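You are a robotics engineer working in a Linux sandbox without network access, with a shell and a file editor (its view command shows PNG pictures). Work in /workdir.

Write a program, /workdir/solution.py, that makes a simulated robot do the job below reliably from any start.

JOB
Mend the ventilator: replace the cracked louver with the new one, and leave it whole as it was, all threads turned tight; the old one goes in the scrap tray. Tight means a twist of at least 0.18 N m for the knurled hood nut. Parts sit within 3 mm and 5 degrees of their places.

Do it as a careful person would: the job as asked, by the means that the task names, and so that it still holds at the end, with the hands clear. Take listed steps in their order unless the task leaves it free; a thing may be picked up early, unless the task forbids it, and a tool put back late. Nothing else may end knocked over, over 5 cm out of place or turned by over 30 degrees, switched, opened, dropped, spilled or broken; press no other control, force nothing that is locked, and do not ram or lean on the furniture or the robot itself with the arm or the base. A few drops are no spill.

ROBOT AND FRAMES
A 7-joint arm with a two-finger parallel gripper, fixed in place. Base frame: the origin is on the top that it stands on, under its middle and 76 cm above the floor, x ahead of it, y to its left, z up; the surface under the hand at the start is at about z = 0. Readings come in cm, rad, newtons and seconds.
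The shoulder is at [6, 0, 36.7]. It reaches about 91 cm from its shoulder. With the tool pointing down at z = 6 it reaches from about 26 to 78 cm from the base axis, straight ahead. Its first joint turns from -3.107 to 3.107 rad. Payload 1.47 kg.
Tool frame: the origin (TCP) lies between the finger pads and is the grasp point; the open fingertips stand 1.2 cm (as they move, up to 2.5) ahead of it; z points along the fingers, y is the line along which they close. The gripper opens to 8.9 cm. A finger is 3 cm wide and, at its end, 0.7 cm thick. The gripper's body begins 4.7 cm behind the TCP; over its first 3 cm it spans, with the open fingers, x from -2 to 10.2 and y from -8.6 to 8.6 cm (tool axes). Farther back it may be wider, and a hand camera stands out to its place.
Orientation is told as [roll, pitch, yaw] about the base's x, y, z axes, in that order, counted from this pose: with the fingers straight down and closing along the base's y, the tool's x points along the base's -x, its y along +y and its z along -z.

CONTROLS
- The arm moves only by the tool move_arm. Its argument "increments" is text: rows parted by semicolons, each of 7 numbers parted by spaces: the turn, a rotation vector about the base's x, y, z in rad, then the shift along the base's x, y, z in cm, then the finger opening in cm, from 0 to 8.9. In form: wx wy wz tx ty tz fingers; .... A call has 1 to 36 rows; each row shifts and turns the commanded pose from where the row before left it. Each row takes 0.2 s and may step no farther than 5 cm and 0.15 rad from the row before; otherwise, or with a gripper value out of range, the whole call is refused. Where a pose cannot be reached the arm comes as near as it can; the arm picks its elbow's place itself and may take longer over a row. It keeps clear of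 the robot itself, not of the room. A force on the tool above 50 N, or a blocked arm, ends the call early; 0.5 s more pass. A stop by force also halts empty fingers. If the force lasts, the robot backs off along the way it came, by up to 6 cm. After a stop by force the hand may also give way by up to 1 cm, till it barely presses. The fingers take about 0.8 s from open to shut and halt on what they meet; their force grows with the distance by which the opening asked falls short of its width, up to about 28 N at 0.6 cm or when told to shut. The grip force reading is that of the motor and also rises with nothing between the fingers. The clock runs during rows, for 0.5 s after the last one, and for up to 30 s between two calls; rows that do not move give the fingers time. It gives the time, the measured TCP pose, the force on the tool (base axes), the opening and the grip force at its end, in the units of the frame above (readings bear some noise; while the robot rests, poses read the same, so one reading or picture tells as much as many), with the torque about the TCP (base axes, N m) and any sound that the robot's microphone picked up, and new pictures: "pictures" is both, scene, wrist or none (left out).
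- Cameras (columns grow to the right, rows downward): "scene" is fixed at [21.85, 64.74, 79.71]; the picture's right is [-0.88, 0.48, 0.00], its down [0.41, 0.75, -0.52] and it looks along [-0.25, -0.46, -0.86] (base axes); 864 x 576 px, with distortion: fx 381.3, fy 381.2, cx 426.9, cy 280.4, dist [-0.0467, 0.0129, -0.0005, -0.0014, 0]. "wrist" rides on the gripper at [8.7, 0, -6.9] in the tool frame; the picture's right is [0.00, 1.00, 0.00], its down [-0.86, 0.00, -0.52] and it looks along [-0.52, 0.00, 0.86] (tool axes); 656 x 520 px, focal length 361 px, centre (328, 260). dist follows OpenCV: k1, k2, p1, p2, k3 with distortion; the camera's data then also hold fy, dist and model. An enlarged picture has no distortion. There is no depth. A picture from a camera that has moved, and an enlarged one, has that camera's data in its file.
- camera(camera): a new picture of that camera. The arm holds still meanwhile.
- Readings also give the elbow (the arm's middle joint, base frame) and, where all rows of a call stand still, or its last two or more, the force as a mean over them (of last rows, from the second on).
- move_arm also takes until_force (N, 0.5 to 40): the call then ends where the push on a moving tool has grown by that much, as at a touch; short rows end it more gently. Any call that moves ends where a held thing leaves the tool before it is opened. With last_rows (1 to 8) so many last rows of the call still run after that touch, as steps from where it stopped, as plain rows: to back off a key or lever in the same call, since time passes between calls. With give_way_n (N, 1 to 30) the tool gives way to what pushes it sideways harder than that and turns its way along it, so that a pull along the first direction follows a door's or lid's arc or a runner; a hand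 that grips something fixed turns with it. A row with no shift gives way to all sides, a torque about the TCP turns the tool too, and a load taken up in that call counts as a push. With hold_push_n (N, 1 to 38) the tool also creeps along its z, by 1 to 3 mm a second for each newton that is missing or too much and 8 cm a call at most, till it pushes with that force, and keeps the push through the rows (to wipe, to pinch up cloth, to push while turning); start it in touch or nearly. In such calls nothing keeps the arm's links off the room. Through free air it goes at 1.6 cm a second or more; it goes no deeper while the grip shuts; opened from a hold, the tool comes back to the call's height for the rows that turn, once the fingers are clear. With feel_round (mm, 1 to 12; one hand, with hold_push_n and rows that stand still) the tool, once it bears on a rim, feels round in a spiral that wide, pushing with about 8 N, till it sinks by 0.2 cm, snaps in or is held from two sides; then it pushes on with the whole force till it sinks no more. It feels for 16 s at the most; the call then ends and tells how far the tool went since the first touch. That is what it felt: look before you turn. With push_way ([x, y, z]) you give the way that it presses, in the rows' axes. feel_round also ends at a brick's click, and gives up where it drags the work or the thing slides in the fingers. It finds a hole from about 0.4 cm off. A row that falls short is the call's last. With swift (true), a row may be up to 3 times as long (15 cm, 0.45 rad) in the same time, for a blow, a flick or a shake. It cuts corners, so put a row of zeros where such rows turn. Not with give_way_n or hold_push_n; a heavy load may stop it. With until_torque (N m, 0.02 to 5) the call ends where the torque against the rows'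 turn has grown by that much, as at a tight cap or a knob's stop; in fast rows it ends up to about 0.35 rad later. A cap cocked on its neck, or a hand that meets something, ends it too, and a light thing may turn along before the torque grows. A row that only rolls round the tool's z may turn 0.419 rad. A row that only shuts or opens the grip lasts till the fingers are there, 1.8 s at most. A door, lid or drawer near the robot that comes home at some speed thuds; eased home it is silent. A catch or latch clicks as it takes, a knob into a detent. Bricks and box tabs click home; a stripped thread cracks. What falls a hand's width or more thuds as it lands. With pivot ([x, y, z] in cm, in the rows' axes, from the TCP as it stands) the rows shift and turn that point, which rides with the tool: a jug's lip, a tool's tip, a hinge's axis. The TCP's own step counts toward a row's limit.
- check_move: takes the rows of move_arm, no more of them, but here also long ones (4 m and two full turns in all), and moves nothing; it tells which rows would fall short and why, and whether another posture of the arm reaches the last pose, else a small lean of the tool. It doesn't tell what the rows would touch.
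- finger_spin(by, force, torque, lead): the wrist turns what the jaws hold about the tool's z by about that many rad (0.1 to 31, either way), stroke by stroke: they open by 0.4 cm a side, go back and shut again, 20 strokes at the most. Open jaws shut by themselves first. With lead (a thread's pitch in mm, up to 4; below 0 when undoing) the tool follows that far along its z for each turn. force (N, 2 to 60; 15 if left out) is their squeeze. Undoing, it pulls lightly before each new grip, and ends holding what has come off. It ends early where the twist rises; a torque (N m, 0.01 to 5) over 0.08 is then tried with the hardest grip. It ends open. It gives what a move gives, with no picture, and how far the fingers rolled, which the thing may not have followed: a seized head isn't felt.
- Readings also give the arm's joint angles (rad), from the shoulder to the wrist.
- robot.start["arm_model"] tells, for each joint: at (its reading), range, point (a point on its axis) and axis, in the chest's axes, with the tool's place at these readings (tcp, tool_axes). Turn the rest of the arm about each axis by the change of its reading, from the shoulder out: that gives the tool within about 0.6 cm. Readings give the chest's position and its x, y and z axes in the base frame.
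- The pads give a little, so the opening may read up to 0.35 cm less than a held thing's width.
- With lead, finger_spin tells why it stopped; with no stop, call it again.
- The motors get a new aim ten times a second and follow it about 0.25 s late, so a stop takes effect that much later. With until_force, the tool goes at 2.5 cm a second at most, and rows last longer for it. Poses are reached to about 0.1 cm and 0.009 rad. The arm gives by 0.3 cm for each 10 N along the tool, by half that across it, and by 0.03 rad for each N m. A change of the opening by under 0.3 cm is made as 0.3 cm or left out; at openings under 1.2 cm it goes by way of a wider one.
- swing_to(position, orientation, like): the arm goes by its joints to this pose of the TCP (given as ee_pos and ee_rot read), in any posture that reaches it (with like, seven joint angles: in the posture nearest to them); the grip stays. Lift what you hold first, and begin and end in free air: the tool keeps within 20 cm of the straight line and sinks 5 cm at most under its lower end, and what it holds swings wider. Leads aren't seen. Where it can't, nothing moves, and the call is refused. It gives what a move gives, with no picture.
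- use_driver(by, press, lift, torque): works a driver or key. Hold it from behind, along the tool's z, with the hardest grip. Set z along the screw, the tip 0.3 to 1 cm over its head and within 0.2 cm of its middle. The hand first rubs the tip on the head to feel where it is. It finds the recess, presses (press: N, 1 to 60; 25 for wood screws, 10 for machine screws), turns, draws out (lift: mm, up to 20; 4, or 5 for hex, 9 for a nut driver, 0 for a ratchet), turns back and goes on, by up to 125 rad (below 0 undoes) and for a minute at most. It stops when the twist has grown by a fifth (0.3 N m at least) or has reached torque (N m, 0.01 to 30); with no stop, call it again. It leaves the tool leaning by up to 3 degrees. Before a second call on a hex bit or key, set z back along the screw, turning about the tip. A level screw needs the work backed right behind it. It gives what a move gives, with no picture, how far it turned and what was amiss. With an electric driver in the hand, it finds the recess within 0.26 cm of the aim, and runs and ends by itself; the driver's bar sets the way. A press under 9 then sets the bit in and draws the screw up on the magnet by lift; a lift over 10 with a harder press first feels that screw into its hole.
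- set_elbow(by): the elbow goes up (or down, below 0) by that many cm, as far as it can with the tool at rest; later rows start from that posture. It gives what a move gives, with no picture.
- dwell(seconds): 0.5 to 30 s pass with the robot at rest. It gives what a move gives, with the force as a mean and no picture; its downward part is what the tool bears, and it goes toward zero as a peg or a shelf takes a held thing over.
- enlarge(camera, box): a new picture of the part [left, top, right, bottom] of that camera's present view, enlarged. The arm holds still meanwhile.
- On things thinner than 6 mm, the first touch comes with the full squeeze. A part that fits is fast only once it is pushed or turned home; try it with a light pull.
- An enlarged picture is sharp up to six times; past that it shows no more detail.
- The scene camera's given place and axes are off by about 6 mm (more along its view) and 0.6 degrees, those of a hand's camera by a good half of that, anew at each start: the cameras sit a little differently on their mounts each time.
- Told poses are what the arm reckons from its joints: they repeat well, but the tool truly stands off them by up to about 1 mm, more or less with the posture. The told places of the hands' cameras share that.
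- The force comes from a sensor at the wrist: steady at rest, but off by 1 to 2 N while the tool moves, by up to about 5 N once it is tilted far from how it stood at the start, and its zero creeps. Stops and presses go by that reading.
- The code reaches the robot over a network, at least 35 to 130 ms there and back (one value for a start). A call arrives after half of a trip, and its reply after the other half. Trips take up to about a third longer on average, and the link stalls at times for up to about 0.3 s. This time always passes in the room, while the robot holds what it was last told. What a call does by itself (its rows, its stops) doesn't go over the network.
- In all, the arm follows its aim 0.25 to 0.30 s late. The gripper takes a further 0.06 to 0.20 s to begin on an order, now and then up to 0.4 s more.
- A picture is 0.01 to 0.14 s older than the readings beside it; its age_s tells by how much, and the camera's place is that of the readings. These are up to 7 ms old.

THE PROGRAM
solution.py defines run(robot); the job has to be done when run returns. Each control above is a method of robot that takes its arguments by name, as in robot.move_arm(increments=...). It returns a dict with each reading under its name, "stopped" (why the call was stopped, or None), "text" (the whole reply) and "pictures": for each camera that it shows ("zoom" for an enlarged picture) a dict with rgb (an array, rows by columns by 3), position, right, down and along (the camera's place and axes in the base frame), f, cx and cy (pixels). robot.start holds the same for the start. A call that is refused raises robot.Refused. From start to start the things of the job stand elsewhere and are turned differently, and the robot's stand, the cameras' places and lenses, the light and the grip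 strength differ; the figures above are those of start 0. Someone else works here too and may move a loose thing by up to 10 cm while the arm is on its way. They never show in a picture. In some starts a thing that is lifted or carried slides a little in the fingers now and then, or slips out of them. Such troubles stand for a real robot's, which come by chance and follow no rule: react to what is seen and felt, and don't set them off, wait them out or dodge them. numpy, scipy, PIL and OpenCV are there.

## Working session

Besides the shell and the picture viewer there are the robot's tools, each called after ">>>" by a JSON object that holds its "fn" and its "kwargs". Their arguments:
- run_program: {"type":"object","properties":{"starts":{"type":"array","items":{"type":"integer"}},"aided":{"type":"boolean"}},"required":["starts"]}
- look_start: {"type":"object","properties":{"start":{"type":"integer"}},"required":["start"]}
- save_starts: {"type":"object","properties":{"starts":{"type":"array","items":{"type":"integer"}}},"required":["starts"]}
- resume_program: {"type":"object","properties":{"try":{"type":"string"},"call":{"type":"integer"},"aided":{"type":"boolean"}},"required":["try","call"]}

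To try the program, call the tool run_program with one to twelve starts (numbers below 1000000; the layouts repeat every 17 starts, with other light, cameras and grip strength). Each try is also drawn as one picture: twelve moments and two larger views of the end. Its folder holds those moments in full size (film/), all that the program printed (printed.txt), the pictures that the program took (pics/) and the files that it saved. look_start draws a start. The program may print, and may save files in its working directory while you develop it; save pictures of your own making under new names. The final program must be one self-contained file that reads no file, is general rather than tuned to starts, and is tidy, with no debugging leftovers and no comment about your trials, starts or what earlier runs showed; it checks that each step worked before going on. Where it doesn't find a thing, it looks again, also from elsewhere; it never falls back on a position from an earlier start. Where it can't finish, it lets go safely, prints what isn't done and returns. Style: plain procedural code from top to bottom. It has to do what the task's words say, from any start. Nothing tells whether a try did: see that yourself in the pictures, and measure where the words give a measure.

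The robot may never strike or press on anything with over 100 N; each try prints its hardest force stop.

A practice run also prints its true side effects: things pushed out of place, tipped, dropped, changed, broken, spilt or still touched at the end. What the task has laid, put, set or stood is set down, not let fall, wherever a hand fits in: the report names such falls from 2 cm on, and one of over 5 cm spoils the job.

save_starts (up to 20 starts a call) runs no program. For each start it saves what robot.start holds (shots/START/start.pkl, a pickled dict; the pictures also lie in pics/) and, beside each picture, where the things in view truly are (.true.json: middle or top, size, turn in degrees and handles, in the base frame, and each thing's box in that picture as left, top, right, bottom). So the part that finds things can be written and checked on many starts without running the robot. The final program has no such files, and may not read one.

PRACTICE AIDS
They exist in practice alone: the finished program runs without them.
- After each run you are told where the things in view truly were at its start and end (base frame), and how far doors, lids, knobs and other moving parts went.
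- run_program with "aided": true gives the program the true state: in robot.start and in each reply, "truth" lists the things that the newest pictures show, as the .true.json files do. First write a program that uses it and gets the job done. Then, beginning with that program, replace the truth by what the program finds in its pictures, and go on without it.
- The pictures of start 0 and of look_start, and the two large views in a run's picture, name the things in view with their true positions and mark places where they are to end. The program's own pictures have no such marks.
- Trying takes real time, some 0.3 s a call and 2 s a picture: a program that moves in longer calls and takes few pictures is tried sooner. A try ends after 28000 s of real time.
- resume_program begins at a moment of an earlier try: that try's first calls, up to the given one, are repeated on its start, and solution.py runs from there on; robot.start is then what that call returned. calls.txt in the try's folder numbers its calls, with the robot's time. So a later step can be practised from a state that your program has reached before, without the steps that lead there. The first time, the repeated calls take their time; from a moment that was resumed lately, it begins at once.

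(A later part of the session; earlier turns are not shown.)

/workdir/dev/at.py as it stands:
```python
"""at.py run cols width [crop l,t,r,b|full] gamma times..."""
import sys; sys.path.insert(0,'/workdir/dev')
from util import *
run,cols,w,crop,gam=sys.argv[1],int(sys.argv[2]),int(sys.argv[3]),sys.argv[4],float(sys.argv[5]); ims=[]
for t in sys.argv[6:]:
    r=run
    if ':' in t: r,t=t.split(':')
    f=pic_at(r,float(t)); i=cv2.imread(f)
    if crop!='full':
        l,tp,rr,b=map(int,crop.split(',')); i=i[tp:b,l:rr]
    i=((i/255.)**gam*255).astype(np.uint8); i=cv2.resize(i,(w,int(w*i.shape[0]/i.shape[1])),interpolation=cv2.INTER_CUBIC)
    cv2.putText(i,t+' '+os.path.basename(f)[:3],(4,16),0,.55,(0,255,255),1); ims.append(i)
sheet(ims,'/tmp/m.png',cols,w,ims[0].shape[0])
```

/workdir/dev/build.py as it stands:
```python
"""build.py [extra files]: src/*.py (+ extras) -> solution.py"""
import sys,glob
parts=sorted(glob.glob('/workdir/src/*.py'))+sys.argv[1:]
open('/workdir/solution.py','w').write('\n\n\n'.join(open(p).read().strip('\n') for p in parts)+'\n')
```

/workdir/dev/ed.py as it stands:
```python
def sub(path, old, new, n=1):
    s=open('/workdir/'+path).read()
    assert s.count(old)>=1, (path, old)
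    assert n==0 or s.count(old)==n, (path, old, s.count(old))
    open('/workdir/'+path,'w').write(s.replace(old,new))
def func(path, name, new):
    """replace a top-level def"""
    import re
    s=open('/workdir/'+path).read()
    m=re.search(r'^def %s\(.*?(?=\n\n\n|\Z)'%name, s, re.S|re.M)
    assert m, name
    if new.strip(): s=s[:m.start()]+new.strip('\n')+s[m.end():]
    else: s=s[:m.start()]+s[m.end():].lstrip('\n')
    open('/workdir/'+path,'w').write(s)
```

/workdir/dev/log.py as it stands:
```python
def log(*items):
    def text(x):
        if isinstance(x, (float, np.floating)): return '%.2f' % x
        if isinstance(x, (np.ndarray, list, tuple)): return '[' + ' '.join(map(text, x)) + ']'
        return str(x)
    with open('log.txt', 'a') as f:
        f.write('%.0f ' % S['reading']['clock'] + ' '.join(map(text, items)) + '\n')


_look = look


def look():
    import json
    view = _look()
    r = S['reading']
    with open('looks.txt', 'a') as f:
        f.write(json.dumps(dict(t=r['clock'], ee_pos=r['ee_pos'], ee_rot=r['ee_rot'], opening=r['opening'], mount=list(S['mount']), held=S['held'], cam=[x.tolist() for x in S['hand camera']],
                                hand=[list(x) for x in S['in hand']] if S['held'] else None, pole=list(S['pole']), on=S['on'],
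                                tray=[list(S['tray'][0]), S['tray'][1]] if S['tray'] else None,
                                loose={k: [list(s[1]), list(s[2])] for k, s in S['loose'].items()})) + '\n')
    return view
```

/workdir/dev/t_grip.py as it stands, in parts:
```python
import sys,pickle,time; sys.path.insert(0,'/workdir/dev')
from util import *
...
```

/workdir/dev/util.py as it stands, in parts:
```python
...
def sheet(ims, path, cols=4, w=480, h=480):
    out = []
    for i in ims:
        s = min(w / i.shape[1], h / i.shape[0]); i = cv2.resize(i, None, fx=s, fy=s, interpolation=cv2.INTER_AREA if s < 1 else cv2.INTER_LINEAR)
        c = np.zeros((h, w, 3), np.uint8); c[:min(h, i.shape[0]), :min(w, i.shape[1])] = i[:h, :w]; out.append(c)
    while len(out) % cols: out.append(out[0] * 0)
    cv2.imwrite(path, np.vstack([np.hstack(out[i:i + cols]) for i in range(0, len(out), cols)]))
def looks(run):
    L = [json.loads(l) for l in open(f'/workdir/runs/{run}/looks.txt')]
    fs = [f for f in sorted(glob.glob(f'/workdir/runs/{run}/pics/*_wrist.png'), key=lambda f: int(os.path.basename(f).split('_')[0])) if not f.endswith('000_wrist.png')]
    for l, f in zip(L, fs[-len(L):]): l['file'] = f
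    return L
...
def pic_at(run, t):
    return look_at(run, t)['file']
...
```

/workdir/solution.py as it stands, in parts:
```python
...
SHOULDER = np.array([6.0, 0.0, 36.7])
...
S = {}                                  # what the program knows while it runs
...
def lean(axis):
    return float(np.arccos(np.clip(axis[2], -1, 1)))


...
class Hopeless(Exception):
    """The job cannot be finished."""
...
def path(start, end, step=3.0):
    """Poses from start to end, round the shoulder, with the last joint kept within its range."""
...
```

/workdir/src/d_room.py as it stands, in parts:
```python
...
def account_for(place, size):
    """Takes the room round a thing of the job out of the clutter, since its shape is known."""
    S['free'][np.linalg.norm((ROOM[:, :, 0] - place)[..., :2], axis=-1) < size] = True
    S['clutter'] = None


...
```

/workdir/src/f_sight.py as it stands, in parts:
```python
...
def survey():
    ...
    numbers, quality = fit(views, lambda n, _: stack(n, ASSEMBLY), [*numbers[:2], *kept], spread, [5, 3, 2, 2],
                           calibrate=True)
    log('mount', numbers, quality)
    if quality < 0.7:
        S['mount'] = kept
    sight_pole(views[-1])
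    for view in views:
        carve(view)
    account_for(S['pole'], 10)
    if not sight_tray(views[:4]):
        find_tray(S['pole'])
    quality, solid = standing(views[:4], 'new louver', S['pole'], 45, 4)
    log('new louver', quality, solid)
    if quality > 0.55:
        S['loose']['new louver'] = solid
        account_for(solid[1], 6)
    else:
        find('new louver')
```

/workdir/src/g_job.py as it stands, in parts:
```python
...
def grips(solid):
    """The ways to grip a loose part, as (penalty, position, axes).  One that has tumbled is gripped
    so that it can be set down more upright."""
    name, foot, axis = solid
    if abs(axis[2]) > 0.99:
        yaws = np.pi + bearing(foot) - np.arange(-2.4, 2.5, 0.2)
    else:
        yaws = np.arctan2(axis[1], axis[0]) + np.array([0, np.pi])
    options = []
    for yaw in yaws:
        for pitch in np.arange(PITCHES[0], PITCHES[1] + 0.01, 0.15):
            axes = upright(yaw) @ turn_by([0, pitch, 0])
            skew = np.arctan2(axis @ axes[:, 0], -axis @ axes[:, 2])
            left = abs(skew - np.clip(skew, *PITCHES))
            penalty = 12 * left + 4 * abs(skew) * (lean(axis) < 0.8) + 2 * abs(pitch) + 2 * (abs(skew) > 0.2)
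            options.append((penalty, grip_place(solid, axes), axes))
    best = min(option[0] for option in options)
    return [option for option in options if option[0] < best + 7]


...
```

View /tmp/m.png

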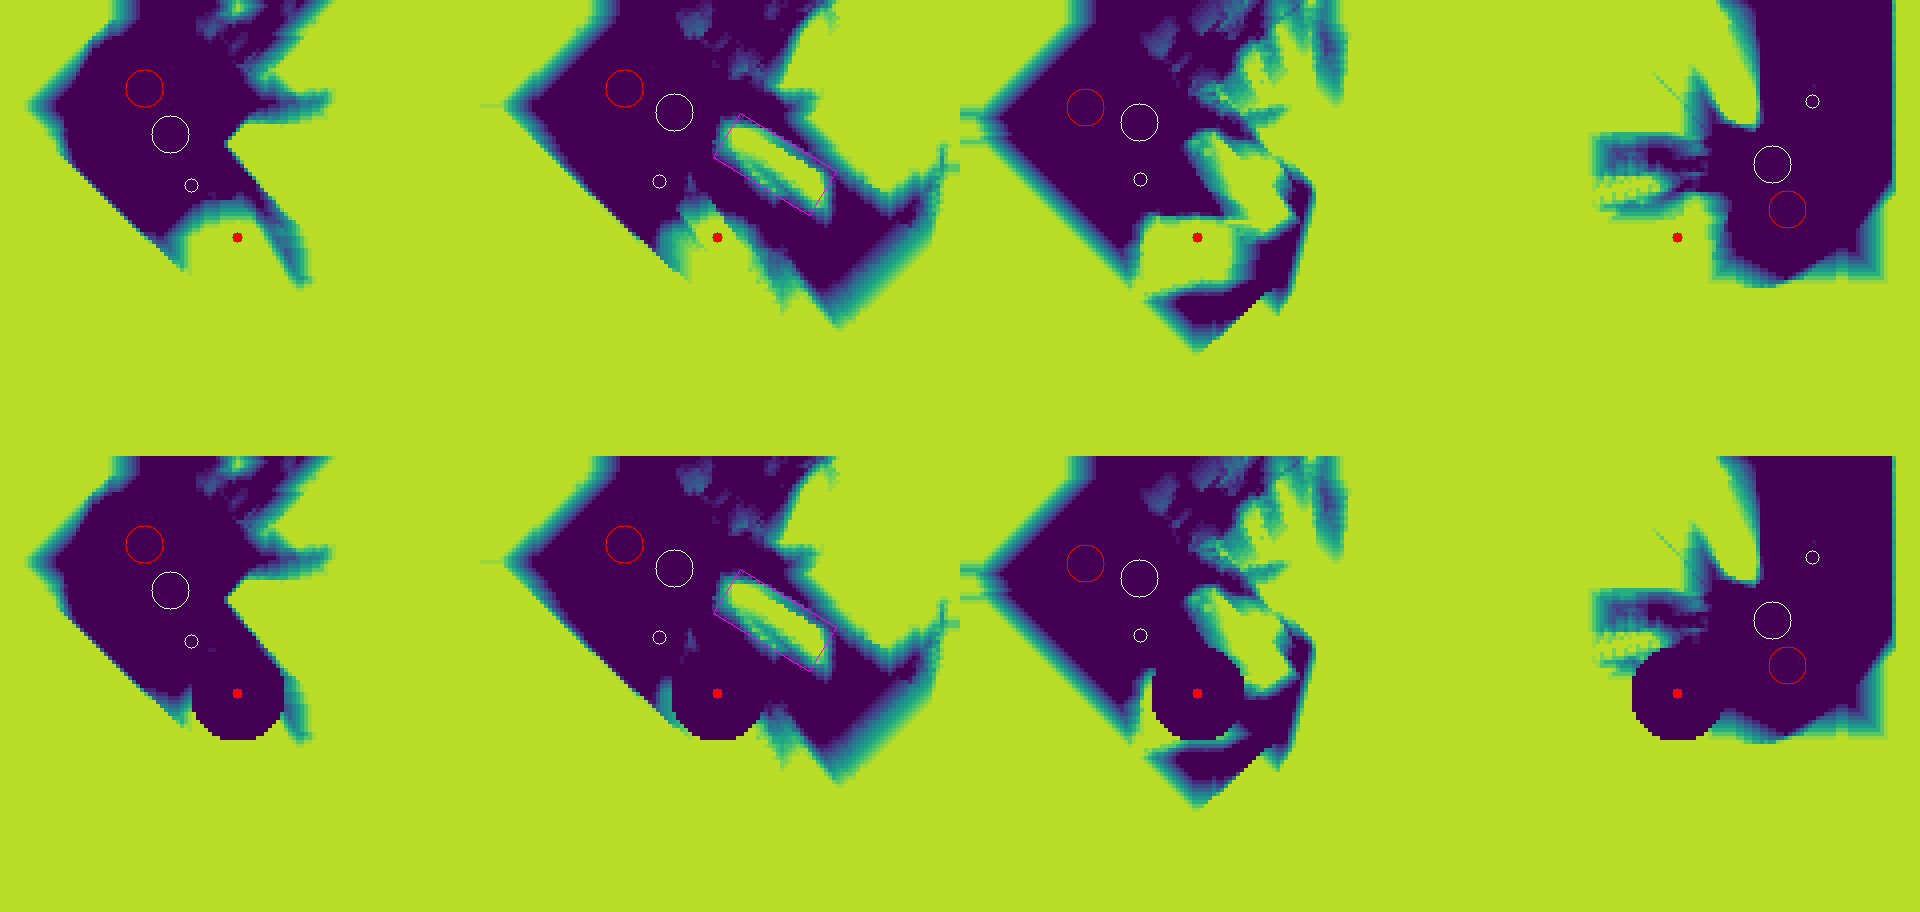

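```bash
cd /workdir; python3 - <<'EOF'
import sys; sys.path.insert(0,'/workdir/dev')
from ed import *
sub('src/f_sight.py',"    account_for(S['pole'], 10)\n","    account_for(S['pole'], 10)\n    account_for(SHOULDER, 18)\n")
sub('src/g_job.py',"penalty = 12 * left + 4 * abs(skew) * (lean(axis) < 0.8) + 2 * abs(pitch) + 2 * (abs(skew) > 0.2)",
 "penalty = 12 * left + 2 * abs(pitch) + (lean(axis) < 0.8) * (4 * abs(skew) + 2 * (abs(skew) > 0.1))")
sub('src/d_room.py','"""Takes the room round a thing of the job out of the clutter, since its shape is known."""','"""Takes the room round a known thing out of the clutter."""')
EOF
python3 dev/build.py dev/log.py; python3 -m pyflakes solution.py 2>/dev/null | head; python3 -c "import solution"
```

```text
(no output)
```

>>> {"fn": "run_program", "kwargs": {"starts": [3,102,103,104,106,107]}}

```text
start 3: the program ran to its end; ended at 676 s after 284 calls; force stops 0; side effects: none; picture: runs/016_start3/film.png
truly, at the start (base frame, cm): cover pole middle [45.0, 25.2, 9.9], turned -126.0 degrees; louver middle [25.8, 17.6, 1.7], turned -16.0 degrees; rain hood middle [45.0, 25.2, 16.9], turned -126.0 degrees; knurled hood nut middle [45.0, 25.2, 19.7], turned -126.0 degrees; cracked louver middle [45.0, 25.2, 14.2], turned -126.0 degrees; scrap tray top [61.9, 35.0, 0.4], turned -135.0 degrees
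truly, at the end (base frame, cm): cover pole middle [45.0, 25.2, 9.9], turned -125.0 degrees; louver middle [45.1, 25.3, 14.2], turned -118.0 degrees; rain hood middle [40.9, 39.3, 1.6], turned -96.0 degrees; knurled hood nut middle [28.1, 34.0, 1.2], turned -20.0 degrees; cracked louver middle [61.8, 35.2, 2.1], turned 179.0 degrees; scrap tray top [61.9, 35.0, 0.4], turned -135.0 degrees; scrap tray middle [61.9, 35.0, 1.4], turned -135.0 degrees
Trying again: the new louver left the fingers
Trying again: the hood left the fingers
Trying again: the hood is not where it was
Trying again: the hood is not where it was
Trying again: the hood is not where it was
Trying again: the hood left the fingers
Trying again: the hood is not where it was
Trying again: the hood is not where it was
Trying again: the hood is not where it was
Trying again: the hood is not where it was
Trying again: the hood is not where it was
Stopped: the hood could not be brought to its place. Not done: put the hood on; screw the nut on tight.

start 102: the program ran to its end; ended at 252 s after 146 calls; force stops 0; side effects: wj hood is still touched; picture: runs/016_start102/film.png
truly, at the start (base frame, cm): cover pole middle [54.7, 26.6, 9.9], turned -140.0 degrees; louver middle [36.0, 36.2, 1.7], turned -143.0 degrees; rain hood middle [54.8, 26.6, 16.9], turned -140.0 degrees; knurled hood nut middle [54.7, 26.6, 19.7], turned -140.0 degrees; scrap tray top [58.3, 45.6, 0.4], turned -135.0 degrees; scrap tray middle [58.3, 45.6, 1.4], turned -135.0 degrees
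truly, at the end (base frame, cm): cover pole middle [54.8, 26.6, 9.9], turned -140.0 degrees; louver middle [36.0, 36.2, 1.7], turned -143.0 degrees; rain hood middle [38.1, 52.0, 3.9], turned -178.0 degrees; knurled hood nut middle [40.0, 48.1, 1.2], turned -35.0 degrees; cracked louver middle [54.8, 26.6, 14.2], turned -140.0 degrees; scrap tray top [58.3, 45.6, 0.4], turned -135.0 degrees; scrap tray middle [58.3, 45.6, 1.4], turned -135.0 degrees
Trying again: the hood met something on its way down
Trying again: the hood met something on its way down
Trying again: the hood met something on its way down
Trying again: the hood met something on its way down
Trying again: the hood met something on its way down
Trying again: the hood met something on its way down
Trying again: the hood met something on its way down
Trying again: the hood met something on its way down
Trying again: the hood met something on its way down
Trying again: the hood met something on its way down
Stopped: the hood could not be brought to its place. Not done: take the hood off; put the cracked louver in the scrap tray; put the new louver on; put the hood on; screw the nut on tight.
The hand could not be taken clear: the hood met something on its way down

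start 103: the program ran to its end; ended at 408 s after 207 calls; force stops 0; side effects: none; picture: runs/016_start103/film.png
truly, at the start (base frame, cm): cover pole middle [33.8, -35.3, 9.9], turned 15.0 degrees; louver middle [57.0, -50.6, 1.7], turned 139.0 degrees; rain hood middle [33.8, -35.3, 16.9], turned 15.0 degrees; knurled hood nut middle [33.8, -35.3, 19.7], turned 15.0 degrees; cracked louver middle [33.8, -35.3, 14.2], turned 15.0 degrees; scrap tray top [16.5, -41.0, 0.4], turned 0.0 degrees; cover pole leaflet middle [71.3, -20.5, 13.3], turned 5.0 degrees
truly, at the end (base frame, cm): cover pole middle [33.9, -35.4, 9.9], turned 13.0 degrees; louver middle [34.0, -35.4, 14.2], turned 94.0 degrees; rain hood middle [34.0, -35.4, 16.9], turned 13.0 degrees; knurled hood nut middle [33.9, -35.4, 19.7], turned -156.0 degrees; cracked louver middle [16.5, -40.8, 2.1], turned 4.0 degrees; scrap tray top [16.5, -41.0, 0.4], turned 0.0 degrees; scrap tray middle [16.5, -41.0, 1.4], turned 0.0 degrees
The ventilator is mended.

start 104: the program ran to its end; ended at 418 s after 213 calls; force stops 0; side effects: none; picture: runs/016_start104/film.png
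truly, at the start (base frame, cm): cover pole middle [52.9, 24.8, 9.9], turned -130.0 degrees; louver middle [47.4, 40.0, 1.7], turned -58.0 degrees; rain hood middle [52.9, 24.8, 16.9], turned -130.0 degrees; knurled hood nut middle [52.9, 24.8, 19.7], turned -130.0 degrees; cracked louver middle [52.9, 24.8, 14.2], turned -130.0 degrees; scrap tray top [58.3, 45.6, 0.4], turned -135.0 degrees; cover pole leaflet middle [31.5, -10.5, 13.3], turned -135.0 degrees
truly, at the end (base frame, cm): cover pole middle [53.0, 24.7, 9.9], turned -133.0 degrees; rain hood middle [52.9, 24.7, 16.9], turned -134.0 degrees; knurled hood nut middle [53.0, 24.7, 19.7], turned 54.0 degrees; cracked louver middle [58.2, 45.7, 2.1], turned -168.0 degrees; scrap tray top [58.3, 45.6, 0.4], turned -135.0 degrees; scrap tray middle [58.3, 45.6, 1.4], turned -135.0 degrees; blue canvas swatch middle [74.0, 5.4, 1.5], turned 135.0 degrees
The ventilator is mended.

start 106: the program ran to its end; ended at 441 s after 223 calls; force stops 0; side effects: none; picture: runs/016_start106/film.png
truly, at the start (base frame, cm): cover pole middle [56.0, 9.5, 9.9], turned -114.0 degrees; louver middle [45.3, 19.0, 1.7], turned 111.0 degrees; rain hood middle [56.0, 9.5, 16.9], turned -114.0 degrees; knurled hood nut middle [56.0, 9.5, 19.7], turned -114.0 degrees; cracked louver middle [56.0, 9.5, 14.2], turned -114.0 degrees; scrap tray top [58.3, 31.5, 0.4], turned -135.0 degrees; cover pole leaflet middle [28.5, -22.0, 13.3], turned -142.0 degrees
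truly, at the end (base frame, cm): cover pole middle [56.0, 9.5, 9.9], turned -113.0 degrees; louver middle [56.1, 9.6, 14.2], turned 39.0 degrees; rain hood middle [56.1, 9.6, 16.9], turned -102.0 degrees; knurled hood nut middle [56.0, 9.5, 19.7], turned 76.0 degrees; cracked louver middle [58.6, 31.3, 2.1], turned -15.0 degrees; scrap tray top [58.3, 31.5, 0.4], turned -135.0 degrees; scrap tray middle [58.3, 31.5, 1.4], turned -135.0 degrees; blue canvas swatch middle [74.0, -8.7, 1.5], turned 135.0 degrees; teal canvas swatch middle [80.0, -2.7, 1.5], turned 135.0 degrees; grey canvas swatch middle [68.0, -14.7, 1.5], turned 135.0 degrees; swatch rest middle [77.1, -5.7, 0.7], turned 135.0 degrees
Trying again: the nut has not caught its thread
The ventilator is mended.

start 107: the program ran to its end; ended at 500 s after 245 calls; force stops 0; side effects: none; picture: runs/016_start107/film.png
truly, at the start (base frame, cm): cover pole middle [41.7, 33.3, 9.9], turned 78.0 degrees; louver middle [53.2, 50.5, 1.7], turned 1.0 degrees; rain hood middle [41.7, 33.3, 16.9], turned 78.0 degrees; knurled hood nut middle [41.7, 33.3, 19.7], turned 78.0 degrees; cracked louver middle [41.7, 33.3, 14.2], turned 78.0 degrees; scrap tray top [51.0, 16.5, 0.4], turned 90.0 degrees; scrap tray middle [51.0, 16.5, 1.4], turned 90.0 degrees
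truly, at the end (base frame, cm): cover pole middle [41.8, 33.4, 9.9], turned 78.0 degrees; louver middle [41.8, 33.4, 14.2], turned 40.0 degrees; rain hood middle [41.8, 33.3, 16.9], turned 78.0 degrees; knurled hood nut middle [41.8, 33.4, 19.7], turned -90.0 degrees; cracked louver middle [50.8, 16.5, 2.1], turned 62.0 degrees; scrap tray top [51.0, 16.5, 0.4], turned 90.0 degrees; scrap tray middle [51.0, 16.5, 1.4], turned 90.0 degrees
Trying again: the new louver is not where it was
Trying again: the nut has not caught its thread
Trying again: the nut has not caught its thread
The ventilator is mended.
```

```bash
cd /workdir; grep -v 'held?' runs/016_start102/log.txt | head -40; echo; grep -v 'held?' runs/016_start3/log.txt | cut -c1-330 | tail -n +14
```

```text
29 mount [54.76 26.62 -0.51 0.09 0.95 0.00 -0.00 0.00 -0.00 -0.00] 0.91
29 pole [54.76 26.61] 0.85
29 tray [58.45 45.71 0.00] 0.76 0.97
29 new louver 0.82 [new louver [35.95 36.25 0.00] [0.00 0.00 1.00]]
38 pole [54.77 26.62] 0.85
38 on rod nut 0.67 18.47
74 pole [54.77 26.64] 0.66
74 on rod nut 0.62 18.74
108 pole [54.78 26.65] 0.69
108 on rod nut 0.62 19.02
142 held nut 0.65 [0.13 0.00 2.80] [0.00 0.00 -1.00]
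153 set down nut -0.04
157 part nut 0.67 [36.91 36.81 0.00] [0.00 0.00 1.00]
161 pole [54.75 26.62] 0.91
171 held hood 0.77 [0.03 0.00 4.33] [0.00 0.00 -1.00]
179 set down hood 2.27
179 TROUBLE the hood met something on its way down [37.98 52.00 6.60] 3.14 stopped in row 2: the force on the tool changed by as much as was asked; the commanded pose now lies on the row's line, as far along as the tool got
181 held hood 0.79 [0.14 0.00 4.30] [-0.04 0.00 -1.00]
186 set down hood 2.37
186 TROUBLE the hood met something on its way down [37.99 51.93 6.67] 3.14 stopped in row 2: the force on the tool changed by as much as was asked; the commanded pose now lies on the row's line, as far along as the tool got
189 held hood 0.73 [0.14 0.00 4.29] [-0.04 0.00 -1.00]
194 set down hood 2.29
194 TROUBLE the hood met something on its way down [38.06 52.04 6.59] 3.14 stopped in row 3: the force on the tool changed by as much as was asked; the commanded pose now lies on the row's line, as far along as the tool got
196 held hood 0.72 [0.26 0.00 4.27] [-0.10 0.00 -0.99]
201 set down hood 2.30
201 TROUBLE the hood met something on its way down [38.17 51.94 6.58] 3.14 stopped in row 2: the force on the tool changed by as much as was asked; the commanded pose now lies on the row's line, as far along as the tool got
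204 held hood 0.63 [0.26 0.00 4.30] [-0.10 0.00 -0.99]
209 set down hood 2.35
209 TROUBLE the hood met something on its way down [38.21 51.96 6.65] 3.14 stopped in row 2: the force on the tool changed by as much as was asked; the commanded pose now lies on the row's line, as far along as the tool got
211 held hood 0.63 [0.26 0.00 4.30] [-0.10 0.00 -0.99]
216 set down hood 2.25
216 TROUBLE the hood met something on its way down [38.17 52.00 6.55] 3.14 stopped in row 2: the force on the tool changed by as much as was asked; the commanded pose now lies on the row's line, as far along as the tool got
219 held hood 0.70 [0.36 0.00 4.24] [-0.14 0.00 -0.99]
224 set down hood 2.39
224 TROUBLE the hood met something on its way down [38.20 51.90 6.63] 3.14 stopped in row 2: the force on the tool changed by as much as was asked; the commanded pose now lies on the row's line, as far along as the tool got
226 held hood 0.64 [0.36 -0.00 4.26] [-0.14 0.00 -0.99]
231 set down hood 2.29
231 TROUBLE the hood met something on its way down [38.32 52.01 6.56] 3.14 stopped in row 2: the force on the tool changed by as much as was asked; the commanded pose now lies on the row's line, as far along as the tool got
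233 held hood 0.69 [0.44 -0.00 4.21] [-0.18 -0.00 -0.98]
238 set down hood 2.38

165 pole [44.93 25.35] 0.89
175 held hood 0.74 [0.03 0.00 4.35] [0.00 -0.00 -1.00]
184 set down hood 0.03
188 part hood 0.77 [38.04 44.04 0.00] [0.00 0.00 1.00]
192 pole [44.91 25.34] 0.85
205 held cracked louver 0.78 [0.05 -0.00 3.01] [0.00 0.00 -1.00]
209 tray [61.69 35.10 0.00] 0.78 0.97
212 tray [61.66 35.33 0.00] 0.80 0.97
217 set down cracked louver 0.06
221 part cracked louver 0.88 [61.58 35.35 0.40] [0.00 0.00 1.00]
228 part new louver 0.67 [25.70 17.68 0.00] [0.00 0.00 1.00]
236 held new louver 0.69 [0.06 0.00 2.92] [0.00 -0.00 -1.00]
239 TROUBLE the new louver left the fingers [37.73 23.19 26.05] 0.51 stopped in row 13: the held thing left the tool; the commanded pose is now the measured one
259 pole [45.02 25.32] 0.97
259 on rod new louver 0.15 12.42
259 on rod new louver 0.13 12.35
259 on rod new louver 0.18 12.98
259 spots [[1.07 34.00 22.00 0.00] [0.82 37.00 42.00 0.00] [0.60 42.00 1.50 0.00] [0.49 40.50 44.00 0.00] [0.55 51.50 -8.50 0.00] [0.18 39.50 24.00 12.50] [0.54 70.50 -6.50 0.00]]
275 tumbled new louver [[0.68 34.20 22.10 1.90 -0.00 -0.00 1.00] [0.67 34.20 22.10 1.90 0.00 0.00 -1.00] [0.36 33.90 22.70 2.60 0.48 -0.88 0.08] [0.35 33.90 22.70 2.60 -0.48 0.87 -0.08] [0.26 34.10 22.80 2.60 -0.16 0.99 0.00] [0.27 33.90 22.50 2.40 0.85 -0.52 -0.02]]
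278 part new louver 0.76 [34.15 22.05 0.16] [0.00 0.00 1.00]
285 held new louver 0.65 [-0.04 0.00 3.00] [-0.00 0.00 -1.00]
292 held new louver 0.78 [-0.04 0.00 3.02] [-0.00 -0.00 -1.00]
292 pole [44.95 25.35] 0.82
300 put on new louver 0.07
305 on rod new louver 0.81 12.49
310 part hood 0.78 [38.04 44.04 0.00] [0.00 0.00 1.00]
317 TROUBLE the hood left the fingers [38.02 44.03 9.41] 0.00 stopped in row 4: the held thing left the tool; the commanded pose is now the measured one
338 spots [[1.08 38.00 44.50 0.00] [0.78 45.00 24.00 12.50] [0.79 52.50 16.50 0.00] [0.78 46.00 14.00 0.00] [0.91 42.50 -0.50 0.00] [0.40 46.00 10.00 0.00] [0.41 43.00 3.50 0.00]]
350 tumbled hood [[0.79 38.00 44.10 2.50 0.00 -0.01 1.00] [0.99 37.90 44.10 -2.30 -0.03 -0.01 -1.00] [0.18 38.40 44.20 4.00 -0.89 -0.45 -0.04] [0.17 38.70 44.70 4.70 -0.89 0.46 0.01] [0.13 37.40 43.90 4.60 0.86 -0.51 -0.00] [0.14 38.50 44.30 4.40 -0.52 -0.85 -0.02]]
356 part hood 0.34 [37.92 43.61 0.18] [-0.03 -0.01 -1.00]
356 TROUBLE the hood is not where it was [39.74 46.53 4.60] 5.76 None
376 spots [[1.08 38.00 44.50 0.00] [0.78 45.00 24.50 12.50] [0.80 52.50 17.00 0.00] [0.78 46.00 14.00 0.00] [0.91 42.50 -0.50 0.00] [0.42 46.00 10.00 0.00] [0.42 43.00 3.50 0.00]]
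389 tumbled hood [[0.69 38.10 44.10 2.60 0.01 -0.01 1.00] [0.86 38.00 44.10 -2.20 -0.00 -0.01 -1.00] [0.25 37.50 45.40 4.30 -0.40 0.90 -0.19] [0.18 37.70 44.70 4.40 1.00 -0.06 -0.08] [0.17 37.60 44.90 4.50 -0.03 1.00 -0.01] [0.17 37.60 43.90 4.40 0.88 -0.48 -0.02]]
396 part hood 0.27 [38.02 43.84 0.28] [-0.00 -0.01 -1.00]
396 TROUBLE the hood is not where it was [39.78 46.45 4.76] 5.76 None
416 spots [[1.08 38.00 44.50 0.00] [0.78 45.00 24.00 12.50] [0.80 52.50 17.00 0.00] [0.78 46.00 14.00 0.00] [0.86 43.00 -0.50 0.00] [0.42 54.50 13.50 0.00] [0.43 39.50 1.50 0.00]]
428 tumbled hood [[0.79 38.00 44.10 2.50 0.00 -0.00 1.00] [0.96 38.00 44.10 -2.30 -0.02 -0.01 -1.00] [0.17 38.10 44.50 3.70 -1.00 -0.05 -0.08] [0.17 38.40 44.30 4.00 -0.88 -0.47 -0.04] [0.14 38.80 44.60 4.80 -0.90 0.44 0.01] [0.16 37.80 45.50 4.80 -0.56 0.82 -0.08]]
434 part hood 0.31 [37.88 43.67 0.19] [-0.02 -0.01 -1.00]
434 TROUBLE the hood is not where it was [39.69 46.41 4.61] 5.76 None
454 spots [[1.07 38.00 44.50 0.00] [0.77 45.50 24.00 12.50] [0.79 52.50 17.00 0.00] [0.78 46.00 14.00 0.00] [0.91 42.50 -0.50 0.00] [0.42 46.00 10.00 0.00] [0.42 54.50 13.50 0.00]]
467 tumbled hood [[0.69 38.10 44.10 2.50 0.01 -0.01 1.00] [0.46 38.40 44.20 -1.60 0.08 -0.03 -1.00] [0.17 37.60 45.30 4.30 -0.48 0.87 -0.11] [0.17 37.70 44.70 4.50 1.00 -0.07 -0.02] [0.16 37.70 44.90 4.60 -0.01 1.00 0.03] [0.14 37.70 44.50 4.50 0.86 0.51 0.01]]
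473 part hood 0.81 [38.00 44.09 0.05] [0.00 0.00 1.00]
481 held hood 0.62 [-0.01 0.00 4.31] [-0.00 -0.00 -1.00]
484 TROUBLE the hood left the fingers [42.45 35.05 27.60] 0.00 stopped in row 11: the held thing left the tool; the commanded pose is now the measured one
504 pole [45.01 25.42] 0.68
504 on rod hood 0.18 14.78
504 on rod hood 0.22 14.70
504 on rod hood 0.32 14.78
504 spots [[1.08 40.50 39.50 0.00] [0.80 45.50 24.00 12.50] [0.78 45.50 23.50 0.00] [0.82 50.50 20.00 0.00] [0.81 43.50 18.00 0.00] [0.65 42.50 -1.00 0.00] [0.59 48.50 -9.50 0.00]]
516 tumbled hood [[0.74 40.80 39.40 2.50 0.00 -0.01 1.00] [0.94 40.70 39.40 -2.30 -0.02 -0.00 -1.00] [0.16 41.00 39.60 4.20 -0.86 0.51 -0.00] [0.17 41.00 39.50 4.00 -0.85 -0.51 -0.12] [0.18 40.90 39.50 3.90 -0.99 -0.05 -0.11] [0.13 41.10 38.60 4.40 0.02 -1.00 -0.09]]
522 part hood 0.30 [40.66 39.03 0.23] [-0.02 -0.00 -1.00]
522 TROUBLE the hood is not where it was [42.72 41.69 4.66] 5.79 None
542 pole [44.98 25.38] 0.99
542 on rod hood 0.25 16.25
542 on rod hood 0.21 16.10
542 on rod hood 0.03 15.30
542 spots [[1.07 40.50 39.50 0.00] [0.82 51.00 18.50 0.00] [0.74 45.50 24.50 12.50] [0.81 44.50 15.50 0.00] [0.77 42.00 -1.00 0.00] [0.40 46.50 19.00 0.00] [0.55 45.50 -4.00 0.00]]
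554 tumbled hood [[0.75 40.80 39.40 2.50 -0.00 -0.01 1.00] [0.97 40.70 39.40 -2.30 -0.02 -0.01 -1.00] [0.19 41.20 39.60 4.40 -0.87 0.49 -0.07] [0.18 41.10 39.40 4.00 -0.84 -0.52 -0.14] [0.16 41.20 39.50 4.50 -0.56 -0.83 -0.03] [0.12 40.80 39.60 3.70 -0.99 -0.04 -0.12]]
560 part hood 0.35 [40.65 39.01 0.22] [-0.02 -0.01 -1.00]
560 TROUBLE the hood is not where it was [42.63 41.64 4.62] 5.79 None
579 pole [44.97 25.40] 0.97
579 on rod hood 0.27 16.27
579 on rod hood 0.25 16.25
579 on rod hood 0.06 15.90
579 spots [[1.07 40.50 39.50 0.00] [0.75 45.50 24.50 12.50] [0.82 51.00 18.50 0.00] [0.81 44.50 16.00 0.00] [0.77 42.00 -1.00 0.00] [0.40 44.50 39.50 0.00] [0.56 45.50 -4.00 0.00]]
592 tumbled hood [[0.72 40.80 39.40 2.50 0.00 -0.01 1.00] [0.97 40.70 39.40 -2.30 -0.02 -0.01 -1.00] [0.18 40.90 39.60 4.20 -0.87 0.49 0.01] [0.17 41.10 39.50 4.00 -0.90 -0.43 -0.02] [0.17 41.00 39.70 3.80 -0.99 -0.06 -0.16] [0.15 41.30 39.50 4.50 -0.52 -0.85 -0.02]]
599 part hood 0.33 [40.94 39.06 0.20] [-0.02 -0.01 -1.00]
599 TROUBLE the hood is not where it was [40.53 42.36 4.63] 5.79 None
617 pole [44.99 25.39] 0.99
617 on rod hood 0.21 16.19
617 on rod hood 0.24 16.08
617 on rod hood 0.04 15.90
617 spots [[1.07 40.50 39.50 0.00] [0.75 45.00 24.50 12.50] [0.82 51.50 18.50 0.00] [0.81 44.50 16.00 0.00] [0.78 42.00 -1.00 0.00] [0.39 44.50 39.50 0.00] [0.56 45.50 -4.00 0.00]]
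630 tumbled hood [[0.73 40.80 39.40 2.50 0.00 -0.01 1.00] [0.99 40.70 39.40 -2.30 -0.03 -0.00 -1.00] [0.16 41.00 39.70 4.30 -0.85 0.53 0.01] [0.16 41.10 39.40 4.00 -0.90 -0.43 -0.01] [0.12 40.30 41.00 4.10 -0.46 -0.88 -0.13] [0.13 40.90 39.70 3.80 -1.00 -0.02 -0.09]]
639 part hood 0.38 [40.99 39.48 0.19] [-0.03 -0.00 -1.00]
639 TROUBLE the hood is not where it was [37.76 39.71 4.59] 5.79 None
656 pole [44.99 25.39] 0.99
656 on rod hood 0.26 16.27
656 on rod hood 0.20 15.98
656 on rod hood 0.03 15.30
656 spots [[1.06 40.50 39.50 0.00] [0.75 45.50 24.50 12.50] [0.82 51.00 18.50 0.00] [0.81 44.50 15.50 0.00] [0.77 42.00 -1.00 0.00] [0.41 46.50 19.00 0.00] [0.56 45.50 -4.00 0.00]]
668 tumbled hood [[0.73 40.70 39.40 2.60 -0.00 -0.01 1.00] [0.92 40.70 39.40 -2.20 -0.02 -0.00 -1.00] [0.18 41.00 39.60 4.30 -0.88 0.48 -0.02] [0.17 41.10 39.50 4.10 -0.89 -0.46 -0.02] [0.16 41.00 39.50 4.00 -0.99 -0.04 -0.10] [0.14 40.30 41.00 4.30 -0.49 -0.87 -0.08]]
674 part hood 0.35 [40.71 39.10 0.26] [-0.02 -0.00 -1.00]
674 TROUBLE the hood is not where it was [42.66 41.70 4.71] 5.79 None
```

```bash
cd /workdir; for s in 103 106 107; do echo == $s; grep -v 'held?' runs/016_start$s/log.txt | cut -c1-200 | awk '$1>290'; done
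```

```text
== 103
293 put on nut 0.04
305 pole [33.83 -35.39] 0.68
305 on rod nut 0.62 19.11
339 pole [33.87 -35.35] 0.62
339 on rod nut 0.71 18.85
378 pole [33.87 -35.41] 0.63
378 on rod nut 0.56 18.53
399 tight 0.26
400 tight 0.32
401 tight 0.34
402 tight 0.25
403 tight 0.38
407 on rod nut 0.65 18.38
== 106
293 held nut 0.74 [0.02 0.00 2.80] [0.00 0.00 -1.00]
293 pole [56.01 9.61] 0.90
297 put on nut 0.29
306 TROUBLE the nut has not caught its thread [56.06 9.62 22.80] 3.28 None
309 held nut 0.79 [0.02 0.00 2.79] [0.00 0.00 -1.00]
318 held nut 0.76 [0.02 0.00 2.80] [0.00 0.00 -1.00]
318 pole [56.00 9.59] 0.91
323 put on nut 0.02
329 pole [56.02 9.61] 0.71
329 on rod nut 0.58 19.20
363 pole [56.02 9.61] 0.64
363 on rod nut 0.64 18.94
396 pole [56.03 9.60] 0.64
396 on rod nut 0.59 18.63
431 tight 0.19
432 tight 0.25
433 tight 0.30
434 tight 0.28
435 tight 0.40
439 on rod nut 0.77 18.47
== 107
296 held nut 0.82 [0.03 -0.00 2.83] [-0.00 0.00 -1.00]
303 held nut 0.85 [0.03 -0.00 2.83] [-0.00 -0.00 -1.00]
303 pole [41.85 33.34] 0.77
308 put on nut 0.27
317 TROUBLE the nut has not caught its thread [41.94 33.40 22.76] 3.35 None
319 held nut 0.84 [0.03 0.00 2.82] [-0.00 0.00 -1.00]
329 held nut 0.84 [0.03 -0.00 2.83] [-0.00 0.00 -1.00]
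329 pole [41.87 33.30] 0.76
334 put on nut 0.27
343 TROUBLE the nut has not caught its thread [41.96 33.30 22.76] 3.35 None
346 held nut 0.84 [0.03 0.00 2.82] [-0.00 0.00 -1.00]
355 held nut 0.88 [0.03 -0.00 2.82] [-0.00 0.00 -1.00]
355 pole [41.84 33.30] 0.78
361 put on nut 0.33
364 held nut 0.88 [0.03 -0.00 2.82] [-0.00 0.00 -1.00]
364 pole [41.85 33.31] 0.75
369 put on nut 0.47
372 held nut 0.88 [0.03 -0.00 2.82] [-0.00 0.00 -1.00]
372 pole [41.83 33.29] 0.79
376 put on nut 0.00
382 pole [41.85 33.33] 0.65
382 on rod nut 0.70 19.18
418 pole [41.85 33.30] 0.59
418 on rod nut 0.68 18.93
453 pole [41.89 33.31] 0.58
453 on rod nut 0.68 18.60
490 tight 0.12
491 tight 0.10
492 tight 0.24
493 tight 0.22
494 tight 0.34
495 tight 0.40
499 on rod nut 0.48 18.42
```

```bash
cd /workdir; python3 dev/at.py 016_start102 3 560 full 0.8 142 157 161 171 181 189; grep -n -i 'nut\|louver' runs/016_start102/printed.txt | head -5; sed -n 1,200p runs/016_start102/calls.txt | awk -F' ' '{print substr($0,1,150)}' | sed -n 88,100p
```

```text
11:Stopped: the hood could not be brought to its place. Not done: take the hood off; put the cracked louver in the scrap tray; put the new louver on; put the hood on; screw the nut on tight.
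88 180.6 s move_arm
89 181.4 s move_arm
90 182.9 s move_arm
91 183.7 s move_arm
92 185.4 s move_arm
93 186.4 s move_arm
94 188.0 s move_arm
95 188.8 s move_arm
96 190.2 s move_arm
97 191.1 s move_arm
98 192.9 s move_arm
99 193.9 s move_arm
100 195.5 s move_arm
```

View /tmp/m.png

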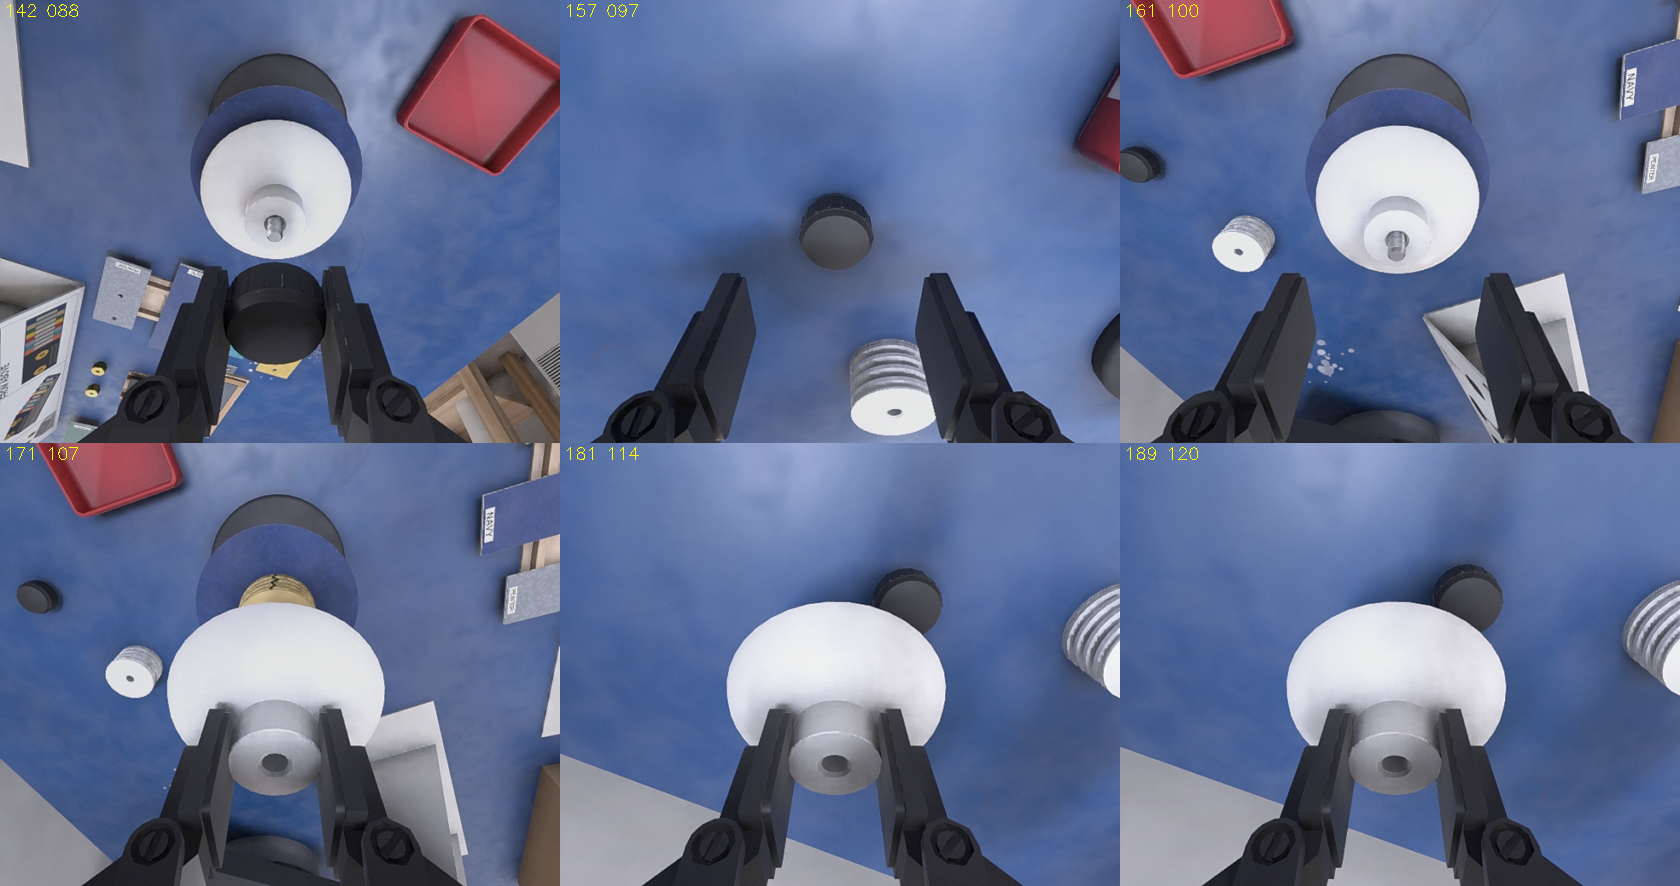

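```bash
cd /workdir; python3 - <<'EOF'
import sys; sys.path.insert(0,'/workdir/dev')
from util import *
fs=[f for f in sorted(glob.glob('runs/015_start3/pics/*_wrist.png')) if int(os.path.basename(f)[:3])>=300]
print([os.path.basename(f)[:3] for f in fs])
def crop(f,c,h,gam=0.6):
    i=cv2.imread(f); i=cv2.getRectSubPix(i,(2*h,2*h),c); return ((i/255.)**gam*255).astype(np.uint8)
ims=[crop('runs/015_start3/pics/342_wrist.png',(328,290),90)]
ims+= [crop(pic_at('016_start102',157),(325,270),90), crop(pic_at('016_start102',157),(385,450),70,1.2)]
ims+= [crop(pic_at('016_start3',228),(328,270),110,1.3),crop(pic_at('016_start3',236),(328,350),130,1.3),crop(pic_at('016_start3',205),(328,350),130,1.)]
sheet(ims,'/tmp/m.png',3,560,560)
EOF
```

```text
['307', '315', '318', '323', '328', '330', '333', '335', '337', '339', '342', '345', '347', '349', '351', '353', '357', '359', '361', '363', '366', '368', '371', '373', '375', '378', '380', '382']
```

View /tmp/m.png

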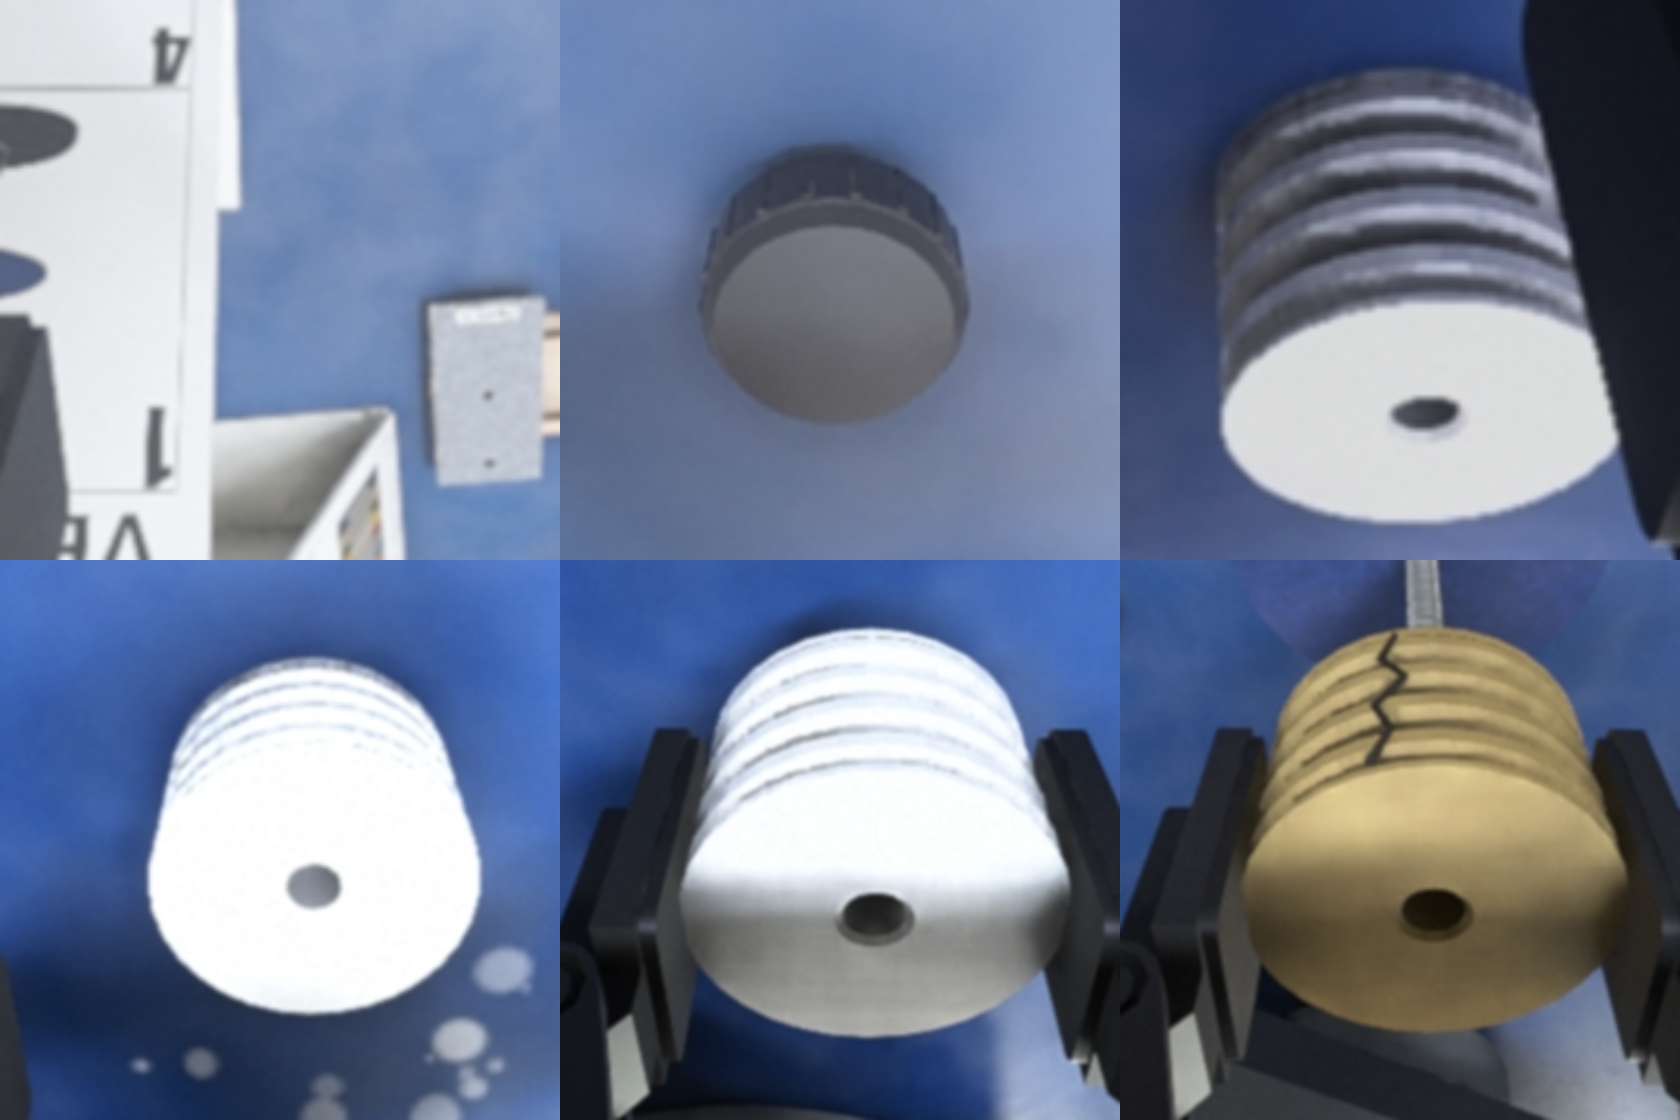

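```bash
cd /workdir; cat >> dev/log.py <<'EOF'


def checkpoint():
    import pickle, gzip
    keep = {k: v for k, v in S.items() if k not in ('robot', 'reading', 'clutter')}
    pickle.dump(keep, gzip.open('ck_%04d.pkl' % round(S['reading']['clock']), 'wb', 1))


_take, _bring, _put_on = take, bring, put_on


def take(name):
    checkpoint()
    return _take(name)


def put_on(name):
    checkpoint()
    return _put_on(name)


def bring(name, put):
    S['brought'] = S.get('brought', 0) + 1
    if S['brought'] < S.get('skip', 0):
        return
    log('STEP', name, put.__name__)
    return _bring(name, put)
EOF
cat > dev/resume.py <<'EOF'
"""resume.py run time [extra.py]: builds solution.py to go on from a checkpoint; prints the call to resume at"""
import sys,glob,subprocess,re
run,t=sys.argv[1],float(sys.argv[2])
f=min(glob.glob(f'/workdir/runs/{run}/ck_*.pkl'),key=lambda f:abs(int(f[-8:-4])-t)); t=int(f[-8:-4])
calls=[(int(l.split()[0]),float(l.split()[1])) for l in open(f'/workdir/runs/{run}/calls.txt') if re.match(r'\d+ [\d.]+ s',l)]
import pickle,gzip,base64
data=base64.b64encode(open(f,'rb').read()).decode()
open('/tmp/ck.py','w').write(f'''
def survey():
    import pickle, gzip, base64
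    S.update(pickle.loads(gzip.decompress(base64.b64decode("{data}"))))
    S['skip'], S['brought'] = S['brought'], 0
    if 'experiment' in globals():
        experiment()
        raise Hopeless('experiment over')
''')
subprocess.run(['python3','/workdir/dev/build.py','/workdir/dev/log.py','/tmp/ck.py']+sys.argv[3:])
print(f,[c for c in calls if abs(c[1]-t)<1.6])
EOF
head -5 runs/016_start107/calls.txt; awk '$2>294 && $2<312' runs/016_start107/calls.txt; python3 - <<'EOF'
import sys; sys.path.insert(0,'/workdir/dev')
from util import *
for l in looks('016_start107'):
    if 295<l['t']<380: print(l['t'],l['ee_pos'],l['ee_rot'],np.round(l['pole'],2),l['hand'] and np.round(l['hand'][0],2))
EOF
```

```text
1 3.1 s move_arm
2 4.0 s set_elbow
3 7.0 s move_arm
4 7.8 s move_arm
5 10.8 s move_arm
147 295.0 s move_arm
148 295.9 s move_arm
149 302.2 s move_arm
150 303.0 s move_arm
151 303.9 s move_arm
152 305.8 s move_arm
153 307.6 s move_arm
295.9 [59.96, 32.06, 7.79] [-0.002, -0.004, -2.608] [41.75 33.3   0.  ] [0.03 0.   2.8 ]
303.0 [41.73, 33.31, 26.1] [0.004, -0.005, -0.188] [41.75 33.3   0.  ] [ 0.03 -0.    2.83]
319.3 [41.86, 33.35, 26.86] [-0.006, -0.002, 1.588] [41.85 33.34  0.  ] [ 0.03 -0.    2.83]
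328.9 [41.91, 33.35, 26.09] [-0.003, -0.006, -0.194] [41.85 33.34  0.  ] [0.03 0.   2.82]
345.7 [41.94, 33.28, 26.79] [0.0, 0.002, 1.59] [41.87 33.3   0.  ] [ 0.03 -0.    2.83]
355.3 [41.91, 33.24, 26.12] [0.005, -0.004, -0.192] [41.87 33.3   0.  ] [0.03 0.   2.82]
363.6 [41.9, 33.29, 26.08] [-0.003, -0.003, -0.192] [41.84 33.3   0.  ] [ 0.03 -0.    2.82]
371.6 [42.04, 33.24, 26.03] [-0.003, -0.003, -0.192] [41.85 33.31  0.  ] [ 0.03 -0.    2.82]
```

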